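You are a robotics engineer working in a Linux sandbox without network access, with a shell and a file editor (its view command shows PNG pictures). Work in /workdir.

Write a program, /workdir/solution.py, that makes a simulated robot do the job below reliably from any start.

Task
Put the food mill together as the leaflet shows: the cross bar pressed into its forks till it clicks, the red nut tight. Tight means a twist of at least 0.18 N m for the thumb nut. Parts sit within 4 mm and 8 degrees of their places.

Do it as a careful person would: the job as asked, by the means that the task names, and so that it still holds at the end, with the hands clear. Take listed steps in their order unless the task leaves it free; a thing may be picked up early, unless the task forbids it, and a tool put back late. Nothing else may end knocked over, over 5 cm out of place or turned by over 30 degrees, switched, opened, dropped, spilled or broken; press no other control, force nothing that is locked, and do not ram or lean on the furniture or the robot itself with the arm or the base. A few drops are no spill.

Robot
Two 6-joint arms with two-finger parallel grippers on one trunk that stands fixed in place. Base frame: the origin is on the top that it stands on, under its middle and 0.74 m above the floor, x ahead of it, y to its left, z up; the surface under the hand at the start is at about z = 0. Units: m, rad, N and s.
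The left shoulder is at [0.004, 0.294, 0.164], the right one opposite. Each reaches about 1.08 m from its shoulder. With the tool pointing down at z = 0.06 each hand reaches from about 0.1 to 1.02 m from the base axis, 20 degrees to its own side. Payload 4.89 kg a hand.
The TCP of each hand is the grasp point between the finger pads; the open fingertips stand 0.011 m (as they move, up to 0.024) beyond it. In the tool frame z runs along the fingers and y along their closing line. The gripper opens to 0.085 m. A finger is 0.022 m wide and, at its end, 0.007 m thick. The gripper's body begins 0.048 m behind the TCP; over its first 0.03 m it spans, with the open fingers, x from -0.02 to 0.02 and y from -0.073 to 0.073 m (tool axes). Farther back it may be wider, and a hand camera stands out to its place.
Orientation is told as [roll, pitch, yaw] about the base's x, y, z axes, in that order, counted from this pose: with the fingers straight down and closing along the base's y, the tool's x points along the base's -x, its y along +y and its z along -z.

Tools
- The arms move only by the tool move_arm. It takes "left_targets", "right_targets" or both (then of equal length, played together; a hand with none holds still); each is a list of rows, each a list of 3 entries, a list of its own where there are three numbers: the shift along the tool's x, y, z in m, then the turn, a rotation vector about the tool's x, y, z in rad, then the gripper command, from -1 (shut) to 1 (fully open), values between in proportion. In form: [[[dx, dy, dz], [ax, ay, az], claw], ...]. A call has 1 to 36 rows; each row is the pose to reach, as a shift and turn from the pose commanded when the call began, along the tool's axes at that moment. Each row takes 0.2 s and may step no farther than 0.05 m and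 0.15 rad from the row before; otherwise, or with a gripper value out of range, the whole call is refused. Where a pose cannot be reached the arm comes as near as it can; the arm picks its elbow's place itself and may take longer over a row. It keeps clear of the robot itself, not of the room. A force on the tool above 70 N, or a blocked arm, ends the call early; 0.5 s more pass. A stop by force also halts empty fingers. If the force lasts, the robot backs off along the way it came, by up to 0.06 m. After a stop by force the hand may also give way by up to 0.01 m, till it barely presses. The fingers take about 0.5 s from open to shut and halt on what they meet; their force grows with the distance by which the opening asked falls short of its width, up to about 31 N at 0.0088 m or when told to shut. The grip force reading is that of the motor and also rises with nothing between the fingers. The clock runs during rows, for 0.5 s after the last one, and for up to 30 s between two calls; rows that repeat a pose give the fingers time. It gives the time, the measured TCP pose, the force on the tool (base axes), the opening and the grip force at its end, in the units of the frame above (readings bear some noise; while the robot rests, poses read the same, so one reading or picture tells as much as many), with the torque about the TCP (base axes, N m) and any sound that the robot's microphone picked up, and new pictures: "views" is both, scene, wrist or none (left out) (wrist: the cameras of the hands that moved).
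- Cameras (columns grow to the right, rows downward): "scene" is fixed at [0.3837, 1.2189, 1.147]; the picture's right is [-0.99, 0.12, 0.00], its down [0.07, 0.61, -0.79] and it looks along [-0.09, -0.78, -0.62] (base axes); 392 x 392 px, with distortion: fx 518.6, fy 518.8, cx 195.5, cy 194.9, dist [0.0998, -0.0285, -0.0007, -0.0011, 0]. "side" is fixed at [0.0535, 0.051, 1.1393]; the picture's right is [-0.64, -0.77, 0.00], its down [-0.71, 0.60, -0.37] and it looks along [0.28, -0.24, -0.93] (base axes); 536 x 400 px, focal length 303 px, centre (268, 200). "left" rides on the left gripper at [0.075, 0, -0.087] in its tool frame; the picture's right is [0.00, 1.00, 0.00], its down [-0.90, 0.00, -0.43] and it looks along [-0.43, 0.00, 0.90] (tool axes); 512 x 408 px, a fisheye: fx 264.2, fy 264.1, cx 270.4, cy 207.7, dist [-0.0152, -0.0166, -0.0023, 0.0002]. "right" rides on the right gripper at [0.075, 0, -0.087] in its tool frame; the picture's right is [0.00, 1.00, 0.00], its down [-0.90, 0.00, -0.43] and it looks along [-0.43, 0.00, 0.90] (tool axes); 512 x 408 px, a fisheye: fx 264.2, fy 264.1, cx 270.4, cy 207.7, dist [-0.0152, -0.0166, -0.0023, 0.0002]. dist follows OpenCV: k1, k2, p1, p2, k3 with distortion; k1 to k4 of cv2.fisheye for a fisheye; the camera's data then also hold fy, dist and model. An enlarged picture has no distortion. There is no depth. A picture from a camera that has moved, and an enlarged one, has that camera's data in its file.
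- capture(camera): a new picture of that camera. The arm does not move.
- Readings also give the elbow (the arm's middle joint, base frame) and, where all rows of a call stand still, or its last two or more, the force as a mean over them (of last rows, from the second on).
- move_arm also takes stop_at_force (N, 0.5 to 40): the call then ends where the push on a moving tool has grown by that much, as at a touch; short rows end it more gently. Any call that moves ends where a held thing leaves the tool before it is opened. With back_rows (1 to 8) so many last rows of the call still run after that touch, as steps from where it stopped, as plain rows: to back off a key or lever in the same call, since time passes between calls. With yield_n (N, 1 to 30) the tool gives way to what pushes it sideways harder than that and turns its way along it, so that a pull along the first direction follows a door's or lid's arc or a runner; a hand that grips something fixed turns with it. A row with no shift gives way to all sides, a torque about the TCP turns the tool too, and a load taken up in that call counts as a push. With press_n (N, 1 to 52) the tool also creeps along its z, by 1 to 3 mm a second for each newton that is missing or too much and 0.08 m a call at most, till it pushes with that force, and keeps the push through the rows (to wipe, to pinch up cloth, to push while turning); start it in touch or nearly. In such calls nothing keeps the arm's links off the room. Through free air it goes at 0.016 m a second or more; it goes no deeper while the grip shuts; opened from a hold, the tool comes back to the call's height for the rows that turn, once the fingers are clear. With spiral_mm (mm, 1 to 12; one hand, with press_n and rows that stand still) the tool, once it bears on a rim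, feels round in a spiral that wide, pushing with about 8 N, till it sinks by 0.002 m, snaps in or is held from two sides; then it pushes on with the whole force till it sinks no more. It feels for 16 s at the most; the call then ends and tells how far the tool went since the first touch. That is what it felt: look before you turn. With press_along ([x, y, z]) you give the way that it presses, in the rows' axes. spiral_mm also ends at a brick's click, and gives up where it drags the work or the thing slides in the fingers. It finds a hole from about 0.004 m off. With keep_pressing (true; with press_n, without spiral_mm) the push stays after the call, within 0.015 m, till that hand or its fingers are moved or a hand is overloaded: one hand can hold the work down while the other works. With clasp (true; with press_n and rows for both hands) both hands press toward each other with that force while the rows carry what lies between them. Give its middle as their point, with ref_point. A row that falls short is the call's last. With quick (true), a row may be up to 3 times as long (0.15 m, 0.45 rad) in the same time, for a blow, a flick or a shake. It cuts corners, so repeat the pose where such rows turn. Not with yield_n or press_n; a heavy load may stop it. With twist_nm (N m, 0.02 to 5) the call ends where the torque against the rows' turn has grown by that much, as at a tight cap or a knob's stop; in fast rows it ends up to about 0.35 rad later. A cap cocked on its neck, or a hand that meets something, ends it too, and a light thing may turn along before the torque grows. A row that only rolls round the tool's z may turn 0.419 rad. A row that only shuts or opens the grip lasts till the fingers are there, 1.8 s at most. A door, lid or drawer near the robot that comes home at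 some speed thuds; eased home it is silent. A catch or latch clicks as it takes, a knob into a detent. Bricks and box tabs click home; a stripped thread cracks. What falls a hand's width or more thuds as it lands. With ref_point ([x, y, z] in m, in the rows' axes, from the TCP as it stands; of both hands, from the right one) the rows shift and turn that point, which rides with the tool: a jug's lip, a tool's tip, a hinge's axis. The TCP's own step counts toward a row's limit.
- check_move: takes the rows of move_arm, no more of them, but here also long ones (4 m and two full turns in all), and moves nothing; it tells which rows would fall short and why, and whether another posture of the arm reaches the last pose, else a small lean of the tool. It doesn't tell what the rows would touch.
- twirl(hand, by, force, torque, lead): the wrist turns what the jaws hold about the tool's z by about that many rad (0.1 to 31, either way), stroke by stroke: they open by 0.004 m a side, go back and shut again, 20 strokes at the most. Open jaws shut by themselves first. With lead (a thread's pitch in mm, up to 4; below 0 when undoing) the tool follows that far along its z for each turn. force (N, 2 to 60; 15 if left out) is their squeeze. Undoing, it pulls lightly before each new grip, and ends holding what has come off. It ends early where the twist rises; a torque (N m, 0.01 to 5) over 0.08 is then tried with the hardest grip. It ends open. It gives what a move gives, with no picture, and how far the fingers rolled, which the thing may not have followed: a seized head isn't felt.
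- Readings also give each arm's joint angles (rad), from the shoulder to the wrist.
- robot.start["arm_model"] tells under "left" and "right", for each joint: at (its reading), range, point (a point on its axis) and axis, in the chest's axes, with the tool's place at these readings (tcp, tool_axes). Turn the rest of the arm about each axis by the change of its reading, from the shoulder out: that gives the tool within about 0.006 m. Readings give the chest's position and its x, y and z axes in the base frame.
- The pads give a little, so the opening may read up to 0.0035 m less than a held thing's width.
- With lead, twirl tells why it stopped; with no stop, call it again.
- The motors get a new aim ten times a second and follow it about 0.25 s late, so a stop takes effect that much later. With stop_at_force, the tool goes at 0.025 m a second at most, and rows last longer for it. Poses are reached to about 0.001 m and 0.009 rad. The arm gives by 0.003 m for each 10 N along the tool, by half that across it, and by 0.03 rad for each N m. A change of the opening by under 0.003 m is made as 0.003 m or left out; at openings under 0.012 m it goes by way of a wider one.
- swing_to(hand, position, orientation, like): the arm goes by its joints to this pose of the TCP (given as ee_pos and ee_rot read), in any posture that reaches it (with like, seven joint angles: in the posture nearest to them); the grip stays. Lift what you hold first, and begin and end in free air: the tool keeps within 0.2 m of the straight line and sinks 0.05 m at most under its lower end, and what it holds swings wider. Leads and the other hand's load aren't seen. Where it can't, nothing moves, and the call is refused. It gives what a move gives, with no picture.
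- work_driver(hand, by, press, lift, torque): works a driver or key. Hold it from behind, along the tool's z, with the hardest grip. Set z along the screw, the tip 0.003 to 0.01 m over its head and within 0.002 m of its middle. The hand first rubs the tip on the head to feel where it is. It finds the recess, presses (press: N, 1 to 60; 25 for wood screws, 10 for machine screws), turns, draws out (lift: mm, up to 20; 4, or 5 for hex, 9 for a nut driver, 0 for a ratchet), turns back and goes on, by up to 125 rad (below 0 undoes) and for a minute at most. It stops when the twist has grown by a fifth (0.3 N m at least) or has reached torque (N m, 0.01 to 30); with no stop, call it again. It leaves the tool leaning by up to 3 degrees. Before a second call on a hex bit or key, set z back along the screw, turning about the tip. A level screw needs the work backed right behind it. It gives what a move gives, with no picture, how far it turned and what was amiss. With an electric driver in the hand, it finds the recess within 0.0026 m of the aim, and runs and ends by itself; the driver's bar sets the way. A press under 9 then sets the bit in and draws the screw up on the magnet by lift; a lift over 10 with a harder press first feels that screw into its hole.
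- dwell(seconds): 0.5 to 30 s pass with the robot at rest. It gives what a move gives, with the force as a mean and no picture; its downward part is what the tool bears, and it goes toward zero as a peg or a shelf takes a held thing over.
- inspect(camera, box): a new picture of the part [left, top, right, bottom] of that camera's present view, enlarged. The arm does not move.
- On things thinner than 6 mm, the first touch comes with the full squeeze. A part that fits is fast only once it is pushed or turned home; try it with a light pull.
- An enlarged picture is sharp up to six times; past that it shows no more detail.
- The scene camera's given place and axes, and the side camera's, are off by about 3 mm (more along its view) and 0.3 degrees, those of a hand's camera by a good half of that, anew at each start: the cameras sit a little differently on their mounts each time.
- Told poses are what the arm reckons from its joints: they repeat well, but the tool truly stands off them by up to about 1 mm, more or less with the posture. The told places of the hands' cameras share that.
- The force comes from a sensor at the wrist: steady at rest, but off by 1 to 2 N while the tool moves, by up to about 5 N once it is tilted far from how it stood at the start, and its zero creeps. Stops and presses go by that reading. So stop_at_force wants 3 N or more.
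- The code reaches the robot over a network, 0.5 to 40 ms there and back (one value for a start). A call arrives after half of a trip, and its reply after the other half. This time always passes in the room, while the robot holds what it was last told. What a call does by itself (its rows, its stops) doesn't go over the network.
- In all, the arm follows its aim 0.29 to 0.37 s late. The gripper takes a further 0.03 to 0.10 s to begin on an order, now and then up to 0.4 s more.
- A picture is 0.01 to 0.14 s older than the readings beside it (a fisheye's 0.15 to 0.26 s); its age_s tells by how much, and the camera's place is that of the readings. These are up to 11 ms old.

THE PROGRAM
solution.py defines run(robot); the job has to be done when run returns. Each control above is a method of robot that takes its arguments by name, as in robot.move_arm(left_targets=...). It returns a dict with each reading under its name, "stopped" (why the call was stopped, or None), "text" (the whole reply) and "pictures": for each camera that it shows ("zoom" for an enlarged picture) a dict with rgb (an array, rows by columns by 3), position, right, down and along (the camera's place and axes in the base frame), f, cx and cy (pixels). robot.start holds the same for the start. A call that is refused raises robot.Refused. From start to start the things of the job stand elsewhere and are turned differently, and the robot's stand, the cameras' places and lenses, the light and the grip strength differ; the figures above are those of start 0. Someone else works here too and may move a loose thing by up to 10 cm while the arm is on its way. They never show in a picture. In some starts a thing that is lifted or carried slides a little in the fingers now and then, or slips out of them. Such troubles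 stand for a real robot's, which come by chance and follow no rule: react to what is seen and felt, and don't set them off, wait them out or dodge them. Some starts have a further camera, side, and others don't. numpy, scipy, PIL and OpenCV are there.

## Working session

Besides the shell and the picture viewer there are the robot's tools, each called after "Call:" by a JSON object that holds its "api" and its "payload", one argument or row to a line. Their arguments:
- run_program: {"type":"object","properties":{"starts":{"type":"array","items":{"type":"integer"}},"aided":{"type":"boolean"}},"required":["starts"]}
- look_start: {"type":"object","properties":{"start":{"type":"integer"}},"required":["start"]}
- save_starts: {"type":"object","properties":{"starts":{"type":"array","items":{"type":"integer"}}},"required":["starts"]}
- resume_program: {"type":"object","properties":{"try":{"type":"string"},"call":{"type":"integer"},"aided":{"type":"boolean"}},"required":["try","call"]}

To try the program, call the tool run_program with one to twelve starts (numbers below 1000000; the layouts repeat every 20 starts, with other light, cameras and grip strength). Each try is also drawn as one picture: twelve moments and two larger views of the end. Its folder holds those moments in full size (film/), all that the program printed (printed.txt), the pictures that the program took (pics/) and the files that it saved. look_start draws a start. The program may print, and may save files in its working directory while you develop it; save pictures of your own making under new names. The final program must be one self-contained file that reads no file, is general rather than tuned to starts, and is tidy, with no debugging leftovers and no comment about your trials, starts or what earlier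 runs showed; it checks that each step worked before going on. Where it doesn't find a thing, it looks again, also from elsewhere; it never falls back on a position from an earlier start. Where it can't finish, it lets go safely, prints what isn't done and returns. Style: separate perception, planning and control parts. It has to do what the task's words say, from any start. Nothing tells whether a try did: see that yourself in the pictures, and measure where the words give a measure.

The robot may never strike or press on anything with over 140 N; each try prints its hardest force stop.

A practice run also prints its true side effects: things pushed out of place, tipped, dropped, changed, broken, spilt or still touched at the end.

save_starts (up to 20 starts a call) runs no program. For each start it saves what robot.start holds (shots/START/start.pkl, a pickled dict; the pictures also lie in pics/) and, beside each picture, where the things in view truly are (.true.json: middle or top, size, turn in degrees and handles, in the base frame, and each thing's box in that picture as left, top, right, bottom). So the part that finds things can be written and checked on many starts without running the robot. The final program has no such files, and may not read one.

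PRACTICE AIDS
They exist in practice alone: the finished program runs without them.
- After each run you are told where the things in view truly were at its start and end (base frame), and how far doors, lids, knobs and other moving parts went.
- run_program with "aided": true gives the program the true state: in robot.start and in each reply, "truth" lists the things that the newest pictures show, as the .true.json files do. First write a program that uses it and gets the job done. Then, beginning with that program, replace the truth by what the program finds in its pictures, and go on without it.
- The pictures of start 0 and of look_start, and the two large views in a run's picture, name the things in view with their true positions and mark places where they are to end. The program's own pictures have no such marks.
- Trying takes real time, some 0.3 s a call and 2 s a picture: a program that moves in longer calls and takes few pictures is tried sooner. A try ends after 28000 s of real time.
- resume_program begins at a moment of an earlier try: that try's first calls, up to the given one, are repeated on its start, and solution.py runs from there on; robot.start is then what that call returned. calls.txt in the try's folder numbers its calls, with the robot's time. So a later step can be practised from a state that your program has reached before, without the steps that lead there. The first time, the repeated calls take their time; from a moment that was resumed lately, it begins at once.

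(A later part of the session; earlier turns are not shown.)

```bash
cd /workdir; cat src/f_job.py
```

```text
# =============================================================================
# The job
# =============================================================================

# Tool poses to look from, given for the left hand as (position, yaw, tilt) in degrees.
SURVEY = [((0.28, 0.12, 0.4), 0, 14), ((0.36, 0.36, 0.42), 90, 10), ((0.33, 0.34, 0.42), 0, 10)]
FURTHER_LOOKOUTS = [((0.36, y, 0.33), yaw, tilt) for y in (0.15, 0.4, -0.1, 0.55)
                    for yaw, tilt in ((150, -5), (-60, 10), (0, -15))]
CLOSE_UPS = {"disc": ((0, 0, 0.003), 0.07), "paddle": ((0, 0, 0.03), 0.075), "bar": ((0, 0, 0.01), 0.04),
             "crank": ((0, 0.033, 0.015), 0.058), "nut": ((0, 0, 0.012), 0.025)}
NUT_TORQUE, THREAD_PITCH_MM, TIGHT_NUT_SEAT, CLICKED_BAR_SEAT = 0.27, 1.0, 0.146, 0.116
MOST_TRIES = 14

Held = collections.namedtuple("Held", "side name grip")


class Explorer:
    """Gets the arms about and keeps the scene up to date."""

    def __init__(self, robot):
        self.arms, self.scene, self.held = Arms(robot), Scene(), None

    def room(self):
        return Room(dict(self.scene.things), self.scene.walls, {side: self.arms.joints(side) for side in SIDES},
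                    {side: self.arms.opening(side) for side in SIDES})

    def try_to_go(self, side, goal):
        """Bring a hand to a pose. Tells whether there was a free way."""
        if distance(self.arms.tool(side), goal) < 0.003 and angle_between(self.arms.tool(side), goal) < 0.02:
            return True
        load = self.held.grip.load(self.held.name) if self.held and self.held.side == side else None
        way = self.room().route(side, goal, load)
        self.arms.follow(side, way)
        return bool(way)

    def go(self, side, goal):
        if not self.try_to_go(side, goal):
            raise Trouble(f"no free way for the {side} arm")

    def rest(self, side, posture=REST_POSTURES[0]):
        self.go(side, skeleton(side, posture)[0][0])

    def make_way_for(self, side, posture=REST_POSTURES[0]):
        if not self.try_to_go(other(side), skeleton(other(side), posture)[0][0]):
            self.rest(side)
            self.rest(other(side), posture)

    def draw_back(self, side):
        """Take the hand out along its own axis, as far as is free."""
        T, opening = self.arms.tool(side), self.arms.opening(side)
        for back in (LOOK_BACK, 0.06, 0.04, 0.02):
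            if (self.room().least_gaps(side, [T @ rise(-back)], opening) > -0.002).all():
                return self.arms.go_straight(side, T @ rise(-back))

    def look(self, side, *spots):
        return self.arms.look(side, self.room().links(side), spots)

    def close_up(self, name, T=None):
        point, radius = CLOSE_UPS[name]
        return apply(self.scene.things[name] if T is None else T, point), radius

    def wide_views(self, lookouts):
        """Bring each hand in turn to these lookouts, yielding its view."""
        for side, sign in SIDES.items():
            self.make_way_for(side)
            self.arms.set_fingers(side, FULLY_OPEN)
            for position, yaw, tilt in lookouts:
                goal = tool_pose(np.array(position) * (1, sign, 1), sign * rad(yaw), rad(tilt))
                roomy = (self.room().least_gaps(side, [goal], FULLY_OPEN) > (0, 0.02, 0)).all()
                if roomy and self.try_to_go(side, goal):
                    yield self.look(side)[0]

    def bowl_views(self, side):
        """Views into the bowl with the hand turned several ways."""
        self.make_way_for(side)
        self.arms.set_fingers(side, FULLY_OPEN)
        lookouts = plan_lookouts(self.room(), side, apply(self.scene.things["bowl"], 0.08 * Z), 3, 0.15)
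        return [self.look(side)[0] for goal in lookouts if self.try_to_go(side, goal)]

    def survey(self, *needed):
        """Make sure of every loose thing, looking further while a needed one is missing."""
        views = list(self.wide_views(SURVEY))
        missing, further = self.scene.update(views), self.wide_views(FURTHER_LOOKOUTS)
        for name in (name for name in needed if name in missing):
            self.scene.things.pop(name, None)
            if name in PARTS and self.look_into_bowl(name):
                continue
            while name in missing:
                views.append(next(further, None))
                if views[-1] is None:
                    raise Stuck(f"the {name} is nowhere to be seen")
                missing = self.scene.find_all(missing, views[-3:])

    def look_into_bowl(self, name):
        """Tells whether a lost part was found in the bowl or on it."""
        bowl = self.scene.things["bowl"]
        self.scene.things.pop(name, None)
        views = self.bowl_views("left" if bowl[1, 3] > 0 else "right")
        return self.scene.measure_bowl(views) and self.scene.find_in_bowl(name, views)

    def calibrate_camera(self, side):
        """Learn how the camera sits on its mount, from the bowl."""
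        for _ in range(3):
            views = self.bowl_views(side)
            if not views:
                return
            mount, T = calibrate(SHAPES["bowl"], self.scene.things["bowl"], views)
            for view in views:
                view.mount = mount
            if all(judge(SHAPES["bowl"], T, [view], []).support > SEEN_WELL for view in views):
                self.arms.mounts[side] = mount
                return self.scene.put("bowl", T)
            if not self.scene.track("bowl", views[-1:]):
                self.survey("bowl")

    def review(self, name, views):
        """Bring the scene up to date from close views of a loose thing."""
        before = dict(self.scene.things)
        lost = [name] * (not self.scene.track(name, views)) + self.scene.strays(views[0], name)
        if lost:
            raise Trouble(f"the {lost[0]} is gone from its place")
        for thing, T in before.items():
            if distance(T, self.scene.things[thing]) > 0.015:
                raise Moved(f"the {thing} has moved")

    def sits(self, name, side, height):
        """Look whether a part sits on the bowl's axis, level and at this height."""
        views = self.look(side, self.close_up(name))
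        if not self.scene.measure_bowl(views[:1]):
            raise Trouble("the bowl is gone from its place")
        yaw = {"disc": 0.001, "nut": 0.15}.get(name, 0.06)
        lean = {"disc": 0.003, "bar": 0.01}.get(name, 0.03)
        spreads = (0.001, 0.001, 0.0002, lean, lean, yaw), (0.003, 0.003, 0.003, 0.05, 0.05, yaw)
        return self.scene.measure_fitted(name, views, spreads) and self.scene.is_seated(name, height)


class Handler(Explorer):
    """Takes parts, passes them on, sets them down and fits them."""

    def grasp(self, name, side, grip):
        """Shut the fingers on a part, looking at it twice on the way in."""
        things = self.scene.things
        self.arms.set_fingers(side, grip.wide)
        self.go(side, things[name] @ grip.pose @ rise(-LOOK_BACK))
        for back in (0.035, 0):
            self.review(name, self.look(side, self.close_up(name)))
            grip = grip.cleared(things[name])
            if pick_strain(self.room(), side, name, things[name], grip) == np.inf:
                raise Moved(f"the {name} needs another grip")
            hold = things[name] @ grip.pose
            self.arms.go_straight(side, hold @ rise(-distance(hold, self.arms.tool(side))))
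            if not self.arms.feel_to(side, hold @ rise(-back)):
                raise Trouble(f"the fingers met something on the way to the {name}")
        if abs(self.arms.set_fingers(side, 0) - grip.width) > 0.003:
            self.let_go(side, grip.wide)
            raise Trouble(f"the fingers missed the {name}")
        self.held = Held(side, name, grip)

    def let_go(self, side, opening):
        self.arms.set_fingers(side, opening)
        if self.held and self.held.side == side:
            self.held = None
        self.draw_back(side)

    def held_pose(self):
        return self.arms.tool(self.held.side) @ inverse(self.held.grip.pose)

    def check_hold(self, *spots):
        """See how the held part lies in the fingers now. Returns whether it shows, and the views."""
        side, name, grip = self.held
        views = self.look(side, self.close_up(name, self.held_pose()), *spots)
        if not self.arms.holds_something(side):
            raise Trouble(f"the {name} slipped out of the {side} hand")
        found = grip_seen(name, views[:2], grip.pose)
        if found is not None:
            self.held = Held(side, name, Grip(found, grip.width))
        return found is not None, views

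    def lift(self):
        side, name, _ = self.held
        T = self.scene.things.pop(name)
        goal = rise(lift_height(self.room(), name, T)) @ self.arms.tool(side)
        if not self.scene.is_by_bowl(T):
            self.arms.go_straight(side, goal)
        elif not self.arms.feel_to(side, goal, 0.001, 4):
            self.scene.put(name, self.held_pose())
            self.let_go(side, self.held.grip.wide)
            raise Trouble(f"the {name} doesn't come out freely")

    def hand_over(self):
        """Pass the held part to the other hand, which takes it from its upper side."""
        giver, name, grip = self.held
        T, second = plan_hand_over(self.room(), giver, name, grip)
        self.go(giver, T @ grip.pose)
        self.check_hold()
        self.scene.put(name, self.held_pose())
        self.grasp(name, other(giver), second)
        self.let_go(giver, grip.wide)
        self.rest(giver)

    def set_down(self):
        """Leave the held part on a free spot of the table or, failing that, straight below."""
        side, name, grip = self.held
        self.scene.things.pop(name, None)
        spots = set_down_poses(self.room(), side, name, grip)
        T = next((T for T in spots if self.try_to_go(side, rise(0.035) @ T @ grip.pose)), None)
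        if T is None:
            T = rise(-apply(self.held_pose(), SHAPES[name].points)[:, 2].min()) @ self.held_pose()
        elif self.check_hold()[0]:
            grip = self.held.grip
            self.arms.go_straight(side, rise(0.015) @ T @ grip.pose)
        self.arms.feel_to(side, rise(-0.001) @ T @ grip.pose, 0.016, 4)
        self.scene.put(name, self.held_pose())
        self.let_go(side, grip.wide)

    def free_hands(self):
        """Put down what is held and draw the hands back. Returns where a part was lost, if one was."""
        lost_at = None
        if self.held and not self.arms.holds_something(self.held.side):
            self.scene.things.pop(self.held.name, None)
            lost_at, self.held = self.held_pose(), None
        for side in (side for side in SIDES if not self.held or self.held.side != side):
            if self.room().gaps(side, self.arms.joints(side), self.arms.opening(side))[0, 1:].min() < 0.012:
                self.draw_back(side)
        if self.held:
            self.set_down()
        return lost_at

    def aim(self):
        """Hold the part over the bowl and measure both. Returns the tool's way in, or None if either has moved."""
        side, name, grip = self.held
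        options = placings(self.room(), side, name, self.scene.seat_of(name), grip, self.arms.tool(side))
        if not options:
            raise Trouble(f"this grip doesn't bring the {name} to its seat")
        T, host, before = options[0][1], HOSTS.get(name), self.scene.things["bowl"]
        top = self.scene.top_of(host) if host else T
        keys = apply(top, lathe([(0.005, 0), (0.006, -0.02)], 6) if host else ring(0.097, 0.07, 12))
        self.go(side, plan_hover(self.room(), side, name, T, grip, keys))
        shows, views = self.check_hold(*[(apply(top, -0.012 * Z), 0.025)] * bool(host))
        if not shows:
            raise Trouble(f"the {name} isn't in the fingers as it was")
        load = [(SHAPES[name], self.held_pose())]
        if not self.scene.measure_bowl(views[:1], load) and not self.scene.track("bowl", views[:1]):
            raise Trouble("the bowl is gone from its place")
        if max(distance(before, self.scene.things["bowl"]), distance(grip.pose, self.held.grip.pose)) > 0.008:
            return None
        if host and not self.scene.measure_fitted(host, views[::2], [self.scene.play_of(host)], load):
            raise Trouble(f"the {host} doesn't show where it was fitted")
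        seat = self.scene.seat_of(name)
        yaw = yaw_of(T) - yaw_of(seat)
        if name in ("bar", "crank"):
            yaw -= wrap(yaw, rad(PARTS[name].symmetry))
        return [T @ self.held.grip.pose for T in way_in(self.scene.things, name, seat @ turn(Z, yaw))]

    def insert(self):
        """Set the held part on its seat and let go."""
        for way in filter(None, (self.aim() for _ in range(4))):
            side, name, grip = self.held
            self.arms.go_straight(side, way[0])
            slow = [T for A, B in zip(way[1:], way[2:]) for T in between(A, B, 0.002)]
            self.arms.feel(side, between(way[0], way[1]) + slow + [rise(-0.001) @ way[-1]], 4)
            deep_enough = way[-1][2, 3] + PARTS[name].slack
            if self.arms.tool(side)[2, 3] > deep_enough:
                self.arms.press(side, 8, spiral_mm=3)
            if self.arms.tool(side)[2, 3] < deep_enough:
                self.scene.put(name, way[-1] @ inverse(grip.pose))
                return self.let_go(side, grip.wide)
            self.arms.go_straight(side, rise(way[0][2, 3] - self.arms.tool(side)[2, 3]) @ self.arms.tool(side))
        raise Trouble(f"the {self.held.name} doesn't go in")


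class Job(Handler):
    """The leaflet's steps."""

    def __init__(self, robot):
        super().__init__(robot)
        self.ready = self.clicked = self.threaded = self.tight = False
        self.tried = []

    def begin(self):
        for side, sign in SIDES.items() if not self.scene.things else ():
            T = self.arms.tool(side)
            self.arms.go_straight(side, rise(0.42 - T[2, 3]) @ T)
            self.arms.go_straight(side, tool_pose((0.33, 0.34 * sign, 0.42)))
        self.survey("bowl", "leaflet")
        for side in SIDES:
            self.calibrate_camera(side)
        self.ready = True

    def reach_for(self, name):
        plan = plan_transfer(self.room(), name, self.scene.seat_of(name), self.tried)
        self.make_way_for(plan.side, plan.rest)
        self.tried.append((plan.side, self.scene.things[name] @ plan.grip.pose))
        self.grasp(name, plan.side, plan.grip)
        return plan

    def mount(self, name):
        """Bring a part to its seat, or to a spot from which that can be done."""
        if name not in self.scene.things:
            self.survey("bowl", name)
        if name in self.scene.fitted:
            return
        plan = self.reach_for(name)
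        self.lift()
        if plan.aim == HAND_OVER:
            self.hand_over()
        if plan.aim != FIT:
            return self.set_down()
        self.arms.sounds.clear()
        self.insert()
        if not self.sits(name, plan.side, PARTS[name].seat):
            raise Trouble(f"the {name} doesn't sit right")
        self.scene.fitted.append(name)

    def holds_fast(self, name):
        """Try a fitted part with a light pull."""
        side = self.reach_for(name).side
        hold, weight = self.arms.tool(side), self.arms.weight(side)
        self.arms.go_straight(side, rise(0.005) @ hold)
        pull = self.arms.weight(side) - weight
        self.arms.go_straight(side, hold)
        self.let_go(side, self.held.grip.wide)
        return pull > 3.5

    def click_bar(self):
        """Press the bar home with a fingertip on either side of the shaft."""
        opening, things = 0.03, self.scene.things
        grips = [tool_pose((0.01 + tip_reach(opening)) * Z, yaw) for yaw in rad((90, 270))]
        holds = [upright(things["bar"], PARTS["bar"].seat) @ grip for grip in grips]
        side, posture, k = plan_upright_work(self.room().without("bar"), holds, opening)
        self.make_way_for(side, posture)
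        self.arms.set_fingers(side, opening)
        self.go(side, holds[k] @ rise(-0.06))
        if not self.sits("bar", side, PARTS["bar"].seat - 0.001):
            self.scene.fitted.remove("bar")
            raise Trouble("the bar doesn't lie in its forks")
        hold = upright(things["bar"], PARTS["bar"].seat) @ grips[k]
        self.arms.go_straight(side, rise(0.025) @ hold)
        self.arms.feel_to(side, rise(-0.005) @ hold, 0.013)
        for force in (20, 35, 50):
            last = "snap" in self.arms.sounds
            self.arms.press(side, force)
            if last:
                break
        self.draw_back(side)
        if not self.sits("bar", side, CLICKED_BAR_SEAT):
            raise Trouble("the bar isn't down in its forks")
        self.clicked = "snap" in self.arms.sounds or self.holds_fast("bar")
        if not self.clicked:
            print("The bar doesn't catch this way up; turning it over.")
            self.scene.turn_over("bar")

    def tighten_nut(self):
        """Screw the nut down while the other hand keeps the crank from turning along."""
        side, grip, azimuth, tilt = plan_tightening(self.room())
        holder, things = other(side), self.scene.things
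        self.make_way_for(holder)
        self.arms.set_fingers(holder, 0)
        stop = stop_pose(things["bowl"][:3, 3], azimuth, tilt)
        self.go(holder, stop @ rise(-0.07))
        if not self.arms.feel_to(holder, stop):
            raise Trouble("the hand met something on its way to the crank")
        self.arms.set_fingers(side, 0.04)
        self.go(side, things["nut"] @ grip @ rise(-0.06))
        if not self.sits("nut", side, things["nut"][2, 3]):
            self.scene.fitted.remove("nut")
            raise Trouble("the nut isn't on its thread")
        self.threaded |= things["nut"][2, 3] - things["bowl"][2, 3] > TIGHT_NUT_SEAT + 0.0035
        hold = pose(things["nut"][:3, 3] - apply(self.arms.tool(side), inverse(grip)[:3, 3])) @ self.arms.tool(side)
        self.arms.go_straight(side, rise(0.03) @ hold)
        if not self.arms.feel_to(side, hold):
            raise Trouble("the fingers met something on the way to the nut")
        tight = any(self.arms.screw(side, NUT_TORQUE, THREAD_PITCH_MM) for _ in range(5))
        self.let_go(side, 0.045)
        self.arms.go_straight(holder, self.arms.tool(holder) @ rise(-0.07))
        things["nut"] = upright(things["nut"], TIGHT_NUT_SEAT)
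        things["crank"] = pose(things["crank"][:3, 3], (azimuth - rad(77)) * Z)
        self.tight = self.sits("nut", side, TIGHT_NUT_SEAT) and tight
        if not (tight or self.threaded):
            print("The nut doesn't catch this way up; turning it over.")
            self.scene.turn_over("nut")
        elif not self.tight:
            raise Trouble("the nut didn't come tight")

    def open_steps(self):
        """What is still to do, in order, as (words, the part in question, action)."""
        def fitting(name):
            return name in self.scene.fitted, f"fit the {name}", name, functools.partial(self.mount, name)

        steps = [(self.ready, "find the parts", None, self.begin), fitting("disc"), fitting("paddle"), fitting("bar"),
                 (self.clicked, "click the bar home", "bar", self.click_bar), fitting("crank"), fitting("nut"),
                 (self.tight, "tighten the nut", "nut", self.tighten_nut)]
        return [step[1:] for step in steps if not step[0]]

    def recover(self, name):
        """After a mishap: free the hands and find out how things lie now."""
        last_place = self.free_hands()
        if not self.ready:
            return
        last_place = self.scene.things.get(name, last_place)
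        if name not in self.scene.fitted and last_place is not None and self.scene.is_by_bowl(last_place):
            if self.look_into_bowl(name):
                return
        self.survey("bowl", name)

    def work(self):
        tries, mishap = collections.Counter(), False
        while self.open_steps():
            words, name, action = self.open_steps()[0]
            tries[words] += not mishap or 0.5
            if tries[words] > MOST_TRIES:
                raise Stuck(f"too many tries to {words}")
            try:
                if mishap:
                    self.recover(name)
                else:
                    action()
                mishap = False
            except Trouble as trouble:
                print(f"Trying again: {trouble}.")
                mishap = mishap or self.held is not None or not isinstance(trouble, Moved)
                if not mishap and self.tried:
                    self.tried.pop()
            if words not in [step[0] for step in self.open_steps()]:
                print(f"Done: {words}.")
                self.tried.clear()

    def finish(self):
        self.free_hands()
        for side in SIDES:
            self.rest(side)


def run(robot):
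    job = Job(robot)
    try:
        job.work()
    except Stuck as reason:
        print(f"Stopping: {reason}. Not done: {'; '.join(step[0] for step in job.open_steps())}.")
    try:
        job.finish()
    except Trouble as trouble:
        print(f"The hands may not be clear: {trouble}.")
```

```bash
cd /workdir; cat dev/build.sh dev/exp.sh dev/debug.py dev/xlib.py dev/lib.py dev/sf.py dev/x_odd2.py dev/sub.py dev/lg.sh; ls runs | tail -40
```

```text
cd /workdir; cat src/[a-f]*.py > solution.py; if [ "$1" != final ]; then cat dev/debug.py >> solution.py; fi; python -m py_compile solution.py && wc -l solution.py
# exp.sh NAME STATEFILE
cd /workdir; cat src/[a-f]*.py dev/debug.py dev/xlib.py > solution.py; python -c "print('STATE=',repr(open('$2','rb').read()))" >> solution.py; cat dev/$1.py >> solution.py; python -m py_compile solution.py


# ---- development hooks ----
import pickle as _pk, time as _tm
np.set_printoptions(precision=1,suppress=True,linewidth=200)
_LOG=open('log.txt','w'); _N=[0]; _CALLS=[0]
def _log(*a): print(*a,file=_LOG,flush=True)
_print=print
def print(*a,**k):
    _print(*a,**k)
    if 'file' not in k: _print('##',*a,file=_LOG,flush=True)
def _pr(T): return 'p=%s r=%s'%(T[:3,3]*1e3,np.degrees(rotvec_of(T)))
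_NAME={id(s):n for n,s in SHAPES.items()}
_VIEWS={}
def _vid(v):
    if not hasattr(v,'vid'):
        v.vid=len(_VIEWS); _VIEWS[v.vid]=1
        _pk.dump(dict(png=cv2.imencode('.png',v.rgb,[cv2.IMWRITE_PNG_COMPRESSION,1])[1],**{k:getattr(v,k) for k in('focal','middle','fisheye','told','hand','mount','links')},opening=v.opening),open('v%03d.pkl'%v.vid,'wb'))
    return v.vid
_vinit=View.__init__
def _vi(self,picture,hand,opening,mount,links):
    _vinit(self,picture,hand,opening,mount,links); self.opening=opening; _vid(self)
View.__init__=_vi
_FITS=open('fits.pkl','wb')
_fit=fit
def fit(shape,guess,views,spread,blockers=(),frame=None):
    r=_fit(shape,guess,views,spread,blockers,frame); _N[0]+=1; F=guess if frame is None else frame
    n=_NAME.get(id(shape),'?')
    _log('  fit%d %s v%s sup %.2f %s | d %s'%(_N[0],n,[_vid(v) for v in views],r.support,_pr(r.pose),_pr(inverse(F)@r.pose@inverse(guess)@F)))
    _pk.dump(dict(n=_N[0],name=n,guess=guess,views=[_vid(v) for v in views],mounts=[v.mount for v in views],spread=spread,blockers=[(_NAME.get(id(s)),T) for s,T in blockers],frame=frame,pose=r.pose,support=r.support),_FITS); _FITS.flush()
    return r
_call=Arms.call
def _c(self,control,**kw):
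    r=_call(self,control,**kw); _CALLS[0]+=1
    if control in('capture','inspect'): return r
    side=kw.get('hand') or ('left' if 'left_targets' in kw else 'right')
    extra=[l for l in r['text'].split('\n') if l and not l.startswith(('left_','right_','chest','time')) and 'joints allow' not in l]
    rows=kw.get(side+'_targets',[])
    _log('c%d t%.0f %s %s n%d %s p=%s F=%s open=%.1f %s'%(_CALLS[0],r['time'],control[:4],side[0],len(rows),{k:v for k,v in kw.items() if 'targets' not in k and k not in('press_along','hand')} or '',np.array(r[side+'_ee_pos'])*1e3,np.array(r[side+'_ft_force']),r[side+'_opening']*1e3,' | '.join(extra)[:330]))
    if 'truth' in r and r['truth']!=getattr(self,'_tr',None): self._tr=r['truth']
    return r
Arms.call=_c
def _wrap(cls,name):
    f=getattr(cls,name)
    def g(self,*a,**k):
        _log('>',name,*[x for x in a if isinstance(x,str)]); t=_tm.time()
        return f(self,*a,**k)
    setattr(cls,name,g)
for _n in 'survey calibrate_camera grasp set_down aim insert sits mount free_hands click_bar tighten_nut hand_over look_into_bowl recover holds_fast'.split():
    if hasattr(Job,_n): _wrap(Job,_n)
_pt=plan_transfer
def plan_transfer(*a):
    t=_tm.time(); b=_pt(*a); _log('  plan',a[1],b.side,b.aim,'rest',b.rest[:2],'tilt %.0f'%np.degrees(np.arcsin(b.grip.pose[2,0])),'grip',b.grip.pose[:3,3]*1e3,'%.1fs'%(_tm.time()-t)); return b
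_cal=calibrate
def calibrate(*a):
    m,T=_cal(*a); _log('  mount',_pr(inverse(pose(CAMERA_PLACE))@m@pose(CAMERA_PLACE)),'bowl',_pr(T),len(a[2])); return m,T
_route=Room.route
_RN=[0]
def _r(self,side,goal,load=None):
    t=_tm.time(); w=_route(self,side,goal,load)
    if not w or _tm.time()-t>8:
        _RN[0]+=1; _log('  route%d'%_RN[0],side,'FAILED' if not w else 'slow','%.0fs'%(_tm.time()-t),_pr(goal))
        _pk.dump(dict(things=self.things,walls=self.walls,joints=self.joints,openings=self.openings,side=side,goal=goal,load=load),open('route%d.pkl'%_RN[0],'wb'))
    return w
Room.route=_r
_work=Job.work
def _w(self):
    try: _work(self)
    finally:
        _pk.dump(dict(things=self.scene.things,fitted=self.scene.fitted,edges=self.scene.edges,walls=self.scene.walls,mounts=self.arms.mounts),open('state.pkl','wb'))
Job.work=_w
_mount=Job.mount
_SN=[0]
def _m(self,name):
    _SN[0]+=1; _log('  state%d'%_SN[0],'after c%d'%_CALLS[0])
    _pk.dump(dict(things=self.scene.things,fitted=self.scene.fitted,edges=self.scene.edges,walls=self.scene.walls,mounts=self.arms.mounts,joints={s:self.arms.joints(s) for s in SIDES}),open('state%d.pkl'%_SN[0],'wb'))
    return _mount(self,name)
Job.mount=_m

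def restored(robot,state):
    job=Job(robot); s=_pk.loads(state); sc=job.scene
    sc.things,sc.fitted,sc.edges,sc.walls=s['things'],s['fitted'],s['edges'],s['walls']; job.arms.mounts=s['mounts']
    job.ready=True; job.clicked='bar' in sc.fitted
    for side in SIDES: job.arms.claws[side]=2*job.arms.opening(side)/FULLY_OPEN-1
    return job
def show_truth(job,name):
    r=job.arms.robot.capture(camera='scene')
    for t in r.get('truth',[]):
        if name in t['name']: _log('TRUTH',t)
def lay(job,name,rest):
    """put the part down in another rest"""
    T=job.scene.things[name]; room=job.room(); best=None
    opts=[(slant_of(rest@g.pose)+slant_of(T@g.pose),g) for p in PARTS[name].pinches for tilt in rad(MOVING_TILTS) for yaw in rad(p.yaws) for g in [grip_at(p,yaw,tilt).cleared(rest).cleared(T)] if g.suits(rest) and g.suits(T) and distance(g.pose,grip_at(p,yaw,tilt).pose)<0.011]
    for c,g in sorted(opts,key=lambda o:o[0]):
        for side in SIDES:
            work=rooms_with_idle_arm(room,side)[0]
            if pick_strain(work,side,name,T,g)<1.5:
                job.make_way_for(side,work.joints[other(side)]); job.grasp(name,side,g); job.lift(); r=job.room()
                for cost,Q in free_spots(r,side,name,rise(g.lack(rest))@rest):
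                    if pick_strain(r,side,name,Q,g)<0.5 and job.try_to_go(side,rise(0.03)@Q@g.pose):
                        job.arms.feel_to(side,rise(0.002)@Q@g.pose,0.01,4); job.let_go(side,g.wide+0.01); return
                raise Exception('no spot')
    raise Exception('no grip')
def until(job,last):
    steps=job.open_steps
    job.open_steps=lambda:[s for s in steps() if s[0] in [x[0] for x in steps()][:1]] if any(s[0]==last for s in steps()) else []
    try: job.work()
    except Stuck as e: print('STUCK',e)
import glob,pickle,sys,time,os
sys.path.insert(0,'/workdir/dev')
for f in sorted(glob.glob('/workdir/src/[a-f]*.py')): exec(compile(open(f).read(),f,'exec'))
from pm import mont
np.set_printoptions(precision=4,suppress=True,linewidth=200)
CAMERA_AXIS=np.array([-0.4304,0,0.9026])
R0=np.diag([-1.,1,-1])
def oldview(f,side='left',opening=None,mount=None,wide=None):
    p=pickle.load(open(f,'rb'))
    if 'tcp' not in p and os.path.exists(f.rsplit('_z',1)[0]+'.pkl'): q=pickle.load(open(f.rsplit('_z',1)[0]+'.pkl','rb'))
    else: q=p
    if 'tcp' in q:
        H=pose(q['tcp']); H[:3,:3]=q['R']
    else:
        # from the camera
        C=np.eye(4); C[:3,:3]=np.c_[q['right'],q['down'],q['along']]; C[:3,3]=q['position']
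        L=np.eye(4); L[:3,:3]=np.c_[Y,np.cross(CAMERA_AXIS,Y),CAMERA_AXIS]; L[:3,3]=CAMERA_PLACE
        H=C@inverse(L); u,_,v=np.linalg.svd(H[:3,:3]); H[:3,:3]=u@v
    v=View(p,H,opening if opening is not None else p.get('opening',0.085),np.eye(4) if mount is None else mount,[]); v.src=p; v.name=f
    return v
NAMES={'food mill bowl':'bowl','sieve disc':'disc','paddle':'paddle','mill crank':'crank','cross bar':'bar','thumb nut':'nut','leaflet':'leaflet'}
def truths(lst):
    out={}
    for t in lst:
        n=NAMES.get(t['name'],'stand' if 'stand' in t['name'] else None)
        if n is None: continue
        T=pose([*t['centre'][:2],t['foot_top_z'][0]],Z*rad(t['yaw']))
        if n=='bowl': T=T@pose(-0.045*Y)
        if n=='crank': T=T@pose(-0.036*Y)
        out[n]=T
    return out
def overlay(view,items,blockers=(),k=1,crop=None,col=(255,0,255)):
    im=cv2.resize(view.rgb,None,fx=k,fy=k,interpolation=cv2.INTER_CUBIC)
    for shape,T in items:
        o=Outline(view,shape,T,list(blockers))
        if not len(o.points): continue
        px,_=o.trace(inverse(view.camera())@T); ag=o.agreement(inverse(view.camera())@T,view.edges)
        for u,a in zip((px+0.5)*k-0.5,ag): cv2.circle(im,(int(round(u[0]*16)),int(round(u[1]*16))),14,(0,255,0) if a>0.35 else col,-1,cv2.LINE_AA,4)
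    return im
def pr(T): return 'p=%s r=%s'%(np.round(T[:3,3]*1e3,1),np.round(np.degrees(rotvec_of(T)),1))
def tool_of(read,side):
    T=pose(read[side+'_ee_pos']); T[:3,:3]=Rotation.from_euler('xyz',read[side+'_ee_rot']).as_matrix()@R0; return T
def survey_views(d):
    out=[]
    for side in SIDES:
        for k in range(3):
            v=oldview(f'{d}/{side}{k}.pkl'); other='right' if side=='left' else 'left'; s=SIDES[other]
            q=solve_joints(side,v.hand,0.3)
            H=pose((0.33,0.34*s,0.42)); H[:3,:3]=Rotation.from_euler('y',rad(10) if other=='left' else 0).as_matrix()@R0
            q2=solve_joints(other,H,0.3)
            links=[(a[0],b[0],r) for a,b,r in skeleton(side,q)[1][:6]+skeleton(other,q2)[1]]+MAST
            v.links=links; v.side=side; out.append(v)
    return out
def survey_truth(d):
    tr={}
    for side in SIDES:
        for k in range(3): tr.update(truths(pickle.load(open(f'{d}/{side}{k}.pkl','rb'))['read']['truth']))
    return tr
DIRS=sorted(glob.glob('/workdir/runs/01[67]_start*'),key=lambda d:int(d.split('start')[1])%20)
def run_view(d,vid,mount=None):
    p=pickle.load(open(f'{d}/v{vid:03d}.pkl','rb')); v=View.__new__(View)
    v.rgb=cv2.imdecode(p['png'],1)
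    for k in('focal','middle','fisheye','told','hand','mount','links'): setattr(v,k,p[k])
    if mount is not None: v.mount=mount
    v.opening=p['opening']; v.fingers=hand_shape(round(p['opening']*1000)); return v
def run_fits(d):
    out={}; f=open(f'{d}/fits.pkl','rb')
    while True:
        try: r=pickle.load(f)
        except EOFError: return out
        out[r['n']]=r
def fit_args(d,r):
    return SHAPES[r['name']],r['guess'],[run_view(d,v,m) for v,m in zip(r['views'],r['mounts'])],r['spread'],[(SHAPES[n],T) for n,T in r['blockers'] if n],r['frame']
def show(ims,cols=3,size=420,out='/workdir/pics/m.png'):
    t=[]
    for im in ims:
        s=size/max(im.shape[:2]); im=cv2.resize(im,None,fx=s,fy=s,interpolation=cv2.INTER_AREA if s<1 else cv2.INTER_CUBIC)
        c=np.zeros((size,size,3),np.uint8); c[:im.shape[0],:im.shape[1]]=im[:size,:size]; t.append(c)
    cols=min(cols,len(t))
    while len(t)%cols: t.append(np.zeros((size,size,3),np.uint8))
    cv2.imwrite(out,np.vstack([np.hstack(t[k:k+cols]) for k in range(0,len(t),cols)])[...,::-1])
def first_scene(d):
    n=len(next(iter(run_fits(d).values()))['views'])
    vs=[run_view(d,k) for k in range(n)]
    s=Scene(); miss=s.find_all(list(PATTERNS),vs); return s,vs,miss
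Room.including=lambda self,**things: replace(self,things=self.things|things)
# sf.py run:fit[:viewindex] ... | run:vN
exec(open('/workdir/dev/lib.py').read())
ims=[]
for a in sys.argv[1:]:
    p=a.split(':'); d=glob.glob(f'/workdir/runs/*{p[0]}')[-1] if not os.path.isdir(p[0]) else p[0]
    d=sorted(glob.glob(f'/workdir/runs/*{p[0]}'))[-1]
    if p[1][0]=='v': im=run_view(d,int(p[1][1:])).rgb.copy()
    else:
        r=run_fits(d)[int(p[1])]; s,g,vs,sp,bl,fr=fit_args(d,r); v=vs[int(p[2]) if len(p)>2 else -1]
        im=overlay(v,[(s,r['pose'])],bl)
    cv2.putText(im,a,(3,14),0,0.5,(255,255,0),1); ims.append(im)
show(ims,3 if len(ims)!=4 else 2)

def run(robot):
    job=restored(robot,STATE)
    for name in ('paddle','crank'): job.scene.things.pop(name)
    until(job,'fit the crank')
    job.finish()
def sub(f,a,b,n=1):
    f='/workdir/src/'+f if not f.startswith('/') else f
    s=open(f).read(); assert s.count(a)>=1,(f,a); open(f,'w').write(s.replace(a,b) if n==0 else s.replace(a,b,n))
# lg.sh run [grep pattern]: the log without the survey's fits
grep -v 'v\[[0-9]*, [0-9]*, [0-9]*' $1/log.txt | sed -e 's/; the commanded pose is now the measured one//' -e 's/the force on the tool changed by as much as was asked/FORCE/' -e 's/  */ /g' | cut -c1-${2:-200}
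030_start60
030_start61
030_start62
030_start63
030_start64
030_start65
030_start66
030_start68
030_start69
030_start70
030_start71
030_start72
031_start66
032_start66
033_start66
034_start66
035_start73
035_start74
035_start76
035_start77
035_start78
035_start79
035_start80
035_start81
035_start82
035_start83
035_start84
035_start92
036_start85
036_start86
036_start87
036_start88
036_start89
036_start90
036_start91
036_start93
036_start94
036_start95
036_start96
036_start97
```

```bash
cd /workdir; cat runs/036_start89/printed.txt | head -40; grep -n "" runs/036_start89/log.txt | sed -n '60,200p' | cut -c1-210 | grep -v "disc v\[19, 20, 21\]" | head -120
```

```text
Done: find the parts.
Trying again: something slipped out of the right hand.
Done: fit the disc.
Trying again: the disc doesn't show where it was fitted.
Done: fit the paddle.
Trying again: the fingers met something on the way to the bar.
Trying again: the bar has moved.
Trying again: something slipped out of the right hand.
Done: fit the bar.
Done: click the bar home.
Trying again: the crank doesn't go in.
Done: fit the crank.
Trying again: the paddle doesn't show where it was fitted.
Trying again: the paddle doesn't show where it was fitted.
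Trying again: the paddle doesn't show where it was fitted.
Trying again: the paddle doesn't show where it was fitted.
Trying again: the paddle doesn't show where it was fitted.
Trying again: the paddle doesn't show where it was fitted.
Trying again: the nut doesn't sit right.
Stopping: the nut is nowhere to be seen. Not done: fit the nut; tighten the nut.
60:  fit47 paddle v[0, 1, 2, 3, 4, 5] sup 0.34 p=[ 436.1 -520.9   14.4] r=[ 1.8 -1.  44.2] | d p=[ 6.3 -7.1  0.4] r=[ 1.2 -1.6 -3.8]
61:  fit48 paddle v[0, 1, 2, 3, 4, 5] sup 0.24 p=[ 421.8 -468.4   48.2] r=[106.3  59.3 -51.4] | d p=[-5.6 -3.4 -0.6] r=[ 0.  -0.1  7.5]
62:  fit49 paddle v[0, 1, 2, 3, 4, 5] sup 0.24 p=[ 421.6 -469.7   42.9] r=[106.3  57.6 -49.8] | d p=[-3.8 -2.1 -5.6] r=[ 1.9 -0.8  7.4]
63:  fit50 paddle v[0, 1, 2, 3, 4, 5] sup 0.25 p=[ 492.1 -498.3   48.9] r=[ 96.3  70.7 -43. ] | d p=[2.6 4.4 0.1] r=[-0.  -0.   1.7]
64:  fit51 paddle v[0, 1, 2, 3, 4, 5] sup 0.31 p=[ 495.9 -507.8   41.9] r=[101.9  70.6 -46.1] | d p=[ 7.9  0.2 -9.7] r=[-0.9  3.9 -2.8]
65:  fit52 paddle v[0, 1, 2, 3, 4, 5] sup 0.27 p=[ 420.9 -485.7   48.8] r=[ 75.5  88.7 -26.5] | d p=[ 1.4  0.4 -0. ] r=[0.  0.  3.4]
66:  fit53 paddle v[0, 1, 2, 3, 4, 5] sup 0.30 p=[ 425.4 -483.5   60.6] r=[ 68.5 102.1 -38.6] | d p=[-3.7 -4.4  9.2] r=[-13.5   9.3   6.6]
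67:  fit54 nut v[0, 1, 2, 3, 4, 5] sup 0.76 p=[ 441.8 -592.8    0.1] r=[ 0.   0.  -0.6] | d p=[-0.2 -0.8  0.1] r=[ 0.   0.  -0.6]
68:  fit55 nut v[0, 1, 2, 3, 4, 5] sup 0.76 p=[ 441.8 -592.8    0.1] r=[ 0.2 -0.1 -2.3] | d p=[-0.2 -0.8  0.1] r=[ 0.2 -0.1 -2.3]
69:  fit56 nut v[0, 1, 2, 3, 4, 5] sup 0.40 p=[ 450.1 -596.5   11.9] r=[-119.1  -15.2  119. ] | d p=[ 2.7 -2.6 -0.4] r=[ 0.   0.  -0.5]
70:  fit57 nut v[0, 1, 2, 3, 4, 5] sup 0.48 p=[ 450.1 -595.     6.3] r=[-114.2  -13.7  123.9] | d p=[ 4.  -3.8 -5.3] r=[ 1.9 -4.4 -0.6]
71:> calibrate_camera left
72:c19 t67 move r n8  p=[ 487.8 -285.2  350.5] F=[-0.5  0.3  0.4] open=85.3 
73:> calibrate_camera right
74:c20 t72 move r n22  p=[ 421.4 -187.8  241.9] F=[ 0.  -0.2  0.6] open=85.3 
75:c21 t74 move r n4  p=[ 412.3 -179.6  230.9] F=[-0.3  0.4  0.2] open=85.3 
76:c23 t79 move r n22  p=[ 454.2 -191.   232.1] F=[-0.5  0.6 -0.3] open=85.3 
77:c25 t84 move r n22  p=[ 421.8 -216.4  231.6] F=[ 0.4  0.3 -0.1] open=85.3 
78:c26 t85 move r n4  p=[ 417.4 -220.   231.1] F=[0.4 0.  0.5] open=85.3 
79:  mount p=[-0.6  0.1  1.6] r=[-0. -0.  0.] bowl p=[ 429.8 -197.6    1.6] r=[-0.  -0.  -4.2] 3
80:## Done: find the parts.
81:  state1 after c27
82:> mount disc
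83:  plan disc right move rest [ 0.  -0.1] tilt 56 grip [ 9.4 -9.4 28.5] 5.5s
84:> grasp disc right
85:c28 t89 move r n3  p=[ 417.4 -220.   231.1] F=[ 0.5 -0.5  0.3] open=24.5 
86:c29 t94 move r n22  p=[ 245.6 -588.4   75.8] F=[ 1.9 -2.8 -0.6] open=24.5 
87:  fit58 disc v[9, 10] sup 0.96 p=[ 190.4 -532.4    1.8] r=[-0.1 -0.   0. ] | d p=[0.5 0.5 1.8] r=[-0.1 -0.   0. ]
88:c32 t96 move r n3  p=[ 246.5 -588.9   74.8] F=[ 1.6 -2.6 -0.6] open=24.5 
89:c33 t99 move r n9 {'stop_at_force': 5} p=[ 220.4 -561.8   49.3] F=[ 2.1 -3.1 -1.2] open=24.5 
90:  fit59 disc v[11, 12] sup 0.97 p=[ 190.8 -532.4    1.9] r=[-0.  -0.1 -2.4] | d p=[ 0.4 -0.   1.9] r=[-0.  -0.1 -2.4]
91:c36 t101 move r n3  p=[ 218.9 -563.2   50. ] F=[ 1.6 -3.2 -1. ] open=24.5 
92:c37 t104 move r n9 {'stop_at_force': 5} p=[ 199.6 -542.1   30.2] F=[ 1.5 -3.  -0.9] open=24.5 
93:c38 t106 move r n3  p=[ 199.7 -542.1   30.2] F=[ 2.  -3.2 -0.1] open=9.9 
94:c39 t107 move r n3  p=[ 199.9 -542.2   55.3] F=[ 1.3 -2.9 -2.1] open=9.9 
95:> set_down
96:c40 t118 move r n22  p=[ 471.1 -336.9  206.3] F=[ 0.1 -0.9 -3. ] open=9.9 
97:c41 t122 move r n22  p=[377.6 130.8 272.9] F=[ 0.   1.1 -0.1] open=0.0 heard: thud | stopped in row 20 (right hand): the held thing left the tool; the commanded pose is now the measured one
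98:## Trying again: something slipped out of the right hand.
99:> recover disc
100:> free_hands
101:> survey bowl disc
102:c42 t127 move r n18  p=[ 487.5 -286.   350.7] F=[ 0.1  0.8 -0.4] open=0.0 
103:c43 t129 move l n11  p=[280.2 119.9 400.4] F=[-0.2 -1.  -0.5] open=85.3 
104:c45 t134 move l n17  p=[360.  360.2 420.2] F=[ 1.  -1.8  0.7] open=85.3 
105:c47 t138 move l n17  p=[330.4 339.7 420.3] F=[ 0.2 -0.9 -0.6] open=85.3 
106:c49 t140 move l n8  p=[487.6 285.3 349.8] F=[-0.2 -0.8  0.2] open=85.3 
107:c50 t142 move r n3  p=[ 487.6 -285.8  350.6] F=[ 0.4  0.7 -0.4] open=85.3 
108:c51 t145 move r n11  p=[ 280.5 -119.9  398.6] F=[ 0.4  0.  -0.5] open=85.3 
109:c53 t149 move r n17  p=[ 360.7 -359.1  421. ] F=[0.8 0.8 0.6] open=85.3 
110:c55 t153 move r n17  p=[ 330.1 -340.1  420.2] F=[ 0.5  0.1 -0.4] open=85.3 
111:  fit60 bowl v[13, 14, 15, 16, 17, 18] sup 0.77 p=[ 430.2 -197.3    1.1] r=[-0.  -0.  -4.4] | d p=[0.4 0.3 1.1] r=[-0.  -0.  -0.2]
112:  fit61 stand v[13, 14, 15, 16, 17, 18] sup 0.92 p=[ 485.9 -399.5    0.1] r=[-0.   0.  -0.3] | d p=[0.3 0.2 0.1] r=[-0.   0.  -0.4]
113:  fit62 crank v[13, 14, 15, 16, 17, 18] sup 0.71 p=[ 212.6 -200.9    1.5] r=[  0.    0.  -26.5] | d p=[0.7 0.2 1.5] r=[0.  0.  0.4]
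114:  fit63 crank v[13, 14, 15, 16, 17, 18] sup 0.74 p=[ 212.5 -201.3    4.3] r=[ -1.1   2.6 -26.7] | d p=[ 0.7 -0.3  2.6] r=[-1.7  2.2  0.1]
115:  fit64 bar v[13, 14, 15, 16, 17, 18] sup 0.93 p=[160.5 112.6   1.8] r=[ -0.    0.  121.2] | d p=[ 0.2 -0.2  1.8] r=[ 0.   0.  -0.1]
116:  fit65 paddle v[13, 14, 15, 16, 17, 18] sup 0.72 p=[ 455.3 -542.     0.7] r=[-0.   0.  99.5] | d p=[ 0.3 -0.1  0.7] r=[-0.   0.   0.3]
117:  fit66 paddle v[13, 14, 15, 16, 17, 18] sup 0.73 p=[ 454.7 -541.4    2.8] r=[-0.8  0.7 99.3] | d p=[1.  0.3 1.7] r=[0.1 0.9 0.1]
118:  fit67 nut v[13, 14, 15, 16, 17, 18] sup 0.76 p=[ 441.8 -591.7   -0. ] r=[ 0.  0. -1.] | d p=[-0.1  1.2 -0. ] r=[ 0.   0.  -0.5]
119:  fit68 nut v[13, 14, 15, 16, 17, 18] sup 0.76 p=[ 441.5 -591.2    0. ] r=[ 1.2  1.2 -2.1] | d p=[-0.3  1.6 -0. ] r=[ 1.2  1.2 -1.6]
120:  fit69 disc v[13, 14, 15, 16, 17, 18] sup 0.56 p=[609.1 164.6  -0.1] r=[-0.  0.  0.] | d p=[-1.9  0.6 -0.1] r=[-0.  0.  0.]
121:  fit70 disc v[13, 14, 15, 16, 17, 18] sup 0.64 p=[608.9 166.1   5.4] r=[-2.8  8.9  0.4] | d p=[-2.1  2.1  5.4] r=[-2.8  8.9  0.4]
122:  fit71 disc v[13, 14, 15, 16, 17, 18] sup 0.18 p=[611.  192.3   0. ] r=[ 0.   0.  -0.1] | d p=[ 0.  -1.7  0. ] r=[ 0.   0.  -0.1]
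123:  fit72 disc v[13, 14, 15, 16, 17, 18] sup 0.56 p=[609.7 177.   19.8] r=[ 0.2 18.8 -0.2] | d p=[ -1.3 -17.   19.8] r=[ 0.2 18.8 -0.2]
124:  fit73 disc v[13, 14, 15, 16, 17, 18] sup 0.08 p=[623.2 136.3   0. ] r=[-0. -0. -0.] | d p=[0.2 2.3 0. ] r=[-0. -0. -0.]
125:  fit74 disc v[13, 14, 15, 16, 17, 18] sup 0.40 p=[620.2 147.8  -5.8] r=[ 3.5 13.6 -0.3] | d p=[-2.8 13.8 -5.8] r=[ 3.5 13.6 -0.3]
126:> look_into_bowl disc
127:c57 t172 move r n22  p=[ 414.3 -196.8  248.8] F=[-0.2  0.4  0.3] open=85.3 
128:c58 t174 move r n4  p=[ 412.1 -179.8  231.6] F=[ 0.2  0.  -0.5] open=85.3 
129:c60 t179 move r n22  p=[ 454.5 -191.2  230.8] F=[-0.3  0.3 -0.2] open=85.3 
130:c62 t184 move r n22  p=[ 421.7 -216.5  231.2] F=[ 0.2  0.4 -0.6] open=85.3 
131:c63 t185 move r n4  p=[ 417.6 -218.9  231.1] F=[ 0.7  0.7 -0.2] open=85.3 
132:  fit75 bowl v[19, 20, 21] sup 0.88 p=[ 429.8 -197.2    1.6] r=[-0.   0.  -4.2] | d p=[-0.4  0.1  0.5] r=[0.  0.  0.2]
157:## Done: fit the disc.
158:  state2 after c64
159:> mount paddle
160:  plan paddle right fit rest [ 0.  -0.1] tilt 0 grip [ 0.  0. 80.] 0.3s
161:> grasp paddle right
162:c65 t204 move r n3  p=[ 417.6 -218.8  231. ] F=[ 0.8  0.6 -0.1] open=26.4 
163:c66 t209 move r n22  p=[ 471.8 -394.7  216.7] F=[ 0.   0.5 -0.3] open=26.4 
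164:c67 t213 move r n18  p=[ 455.5 -542.5  159.8] F=[-0.2  1.1 -0.1] open=26.4 
165:  fit100 paddle v[22, 23] sup 0.86 p=[ 455.2 -542.2    0.2] r=[-0.1  0.  97.9] | d p=[-0.2  0.   0.2] r=[-0.   0.1 -1.6]
166:  fit101 paddle v[22, 23] sup 0.86 p=[ 455.2 -542.3    0.2] r=[-0.2  0.1 97.9] | d p=[-0.2  0.  -0.5] r=[-0.   0.2 -1.6]
167:  fit102 nut v[22] sup 0.77 p=[ 441.8 -592.2    0.1] r=[ 0.  0. -1.] | d p=[ 0.  -0.5  0.1] r=[0.  0.  0.1]
168:  fit103 nut v[22] sup 0.97 p=[ 442.2 -592.4    6.4] r=[ 1.3  1.7 -9.3] | d p=[ 0.4 -0.7  6.5] r=[ 1.3  1.7 -8.3]
169:c70 t216 move r n3  p=[ 454.9 -541.7  159.9] F=[0.1 0.5 0.1] open=26.4 
170:c71 t219 move r n9 {'stop_at_force': 5} p=[ 455.1 -541.5  114.9] F=[0.4 0.4 0.4] open=26.4 
171:  fit104 paddle v[24, 25] sup 0.83 p=[ 455.  -542.3    0. ] r=[-0.2  0.1 98. ] | d p=[-0.   0.2  0. ] r=[-0.1  0.2  0. ]
172:  fit105 paddle v[24, 25] sup 0.83 p=[ 455.  -542.4   -0.1] r=[-0.4  0.3 98. ] | d p=[-0.1  0.3 -0.3] r=[-0.   0.4  0.1]
173:  fit106 nut v[24] sup 0.74 p=[ 441.6 -592.1    0.1] r=[ 0.   0.  -0.8] | d p=[-0.1 -0.4  0.1] r=[0.  0.  0.2]
174:  fit107 nut v[24] sup 0.99 p=[ 441.9 -592.2    6.5] r=[2.5 1.4 9.2] | d p=[ 0.2 -0.6  6.6] r=[ 2.5  1.5 10.2]
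175:c74 t221 move r n3  p=[ 455.1 -541.5  114.9] F=[0.  0.2 0.3] open=26.4 
176:c75 t224 move r n8 {'stop_at_force': 5} p=[ 455.1 -542.8   80.3] F=[0.  0.4 0.4] open=26.4 
177:c76 t225 move r n3  p=[ 455.  -542.8   80.3] F=[0.1 1.1 0.3] open=12.4 
178:c77 t227 move r n3  p=[ 455.  -543.   105.7] F=[-0.4  0.2 -1.9] open=12.4 
179:> insert
180:> aim
181:c78 t231 move r n17  p=[ 445.6 -193.2  243.7] F=[ 0.4  0.3 -1.2] open=12.4 
182:  fit108 paddle v[26, 27] sup 0.83 p=[ 445.9 -192.9  163.7] r=[-0.5  0.3 98.3] | d p=[-0.9 -0.3 -0. ] r=[ 0.2  0.5 -0.2]
183:  fit109 paddle v[26, 27] sup 0.83 p=[ 445.9 -192.8  163.6] r=[-0.5  0.3 98.3] | d p=[-0.9 -0.3  0.1] r=[ 0.2  0.5 -0.2]
184:  fit110 bowl v[26] sup 0.82 p=[ 429.9 -197.4    1.6] r=[-0.   0.  -4.4] | d p=[ 0.  -0.2  0. ] r=[-0.   0.  -0.2]
185:  fit111 disc v[26, 28] sup 0.36 p=[ 428.4 -197.7   47.1] r=[  1.  -3. -52.] | d p=[ 0.4 -0.7  0. ] r=[0. 0. 0.]
186:## Trying again: the disc doesn't show where it was fitted.
187:> recover paddle
188:> free_hands
189:> set_down
190:c82 t243 move r n22  p=[338.8  -0.7 114.7] F=[ 0.1  0.7 -1.4] open=12.4 
191:  fit112 paddle v[29, 30] sup 0.86 p=[340.1   0.2  34.7] r=[0.1 0.  0.2] | d p=[-0.3  1.   0. ] r=[-0.2  0.1  0.2]
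192:  fit113 paddle v[29, 30] sup 0.85 p=[340.1   0.3  34.3] r=[0.2 0.3 0.2] | d p=[-0.6  1.   0.4] r=[-0.3  0.3  0.2]
193:c85 t245 move r n3  p=[338.9  -0.5  94.5] F=[-0.1  0.3 -0.7] open=12.4 
194:c86 t248 move r n10 {'stop_at_force': 4} p=[338.8  -0.1  80.2] F=[ 0.3 -0.4  1.6] open=12.4 
195:c87 t249 move r n3  p=[338.4  -1.   79.4] F=[ 0.2 -0.1 -0.3] open=26.0 
196:c88 t251 move r n5  p=[337.3  -0.5 159.5] F=[-0.7  0.6 -0.5] open=26.4 
197:> survey bowl paddle
198:c89 t254 move r n14  p=[ 489.  -286.4  349.6] F=[-0.1  0.8 -0.2] open=26.0 
199:c90 t257 move l n11  p=[279.8 120.9 399.9] F=[-0.3 -0.5 -1. ] open=85.3 
200:c92 t261 move l n17  p=[360.5 359.7 419.9] F=[ 0.4 -1.1  0.2] open=85.3 
```

```bash
cd /workdir; OMP_NUM_THREADS=1 python dev/sf.py 036_start89:v13 036_start89:v14 036_start89:v15 036_start89:v19 036_start89:v20 036_start89:v21
```

```text
(no output)
```

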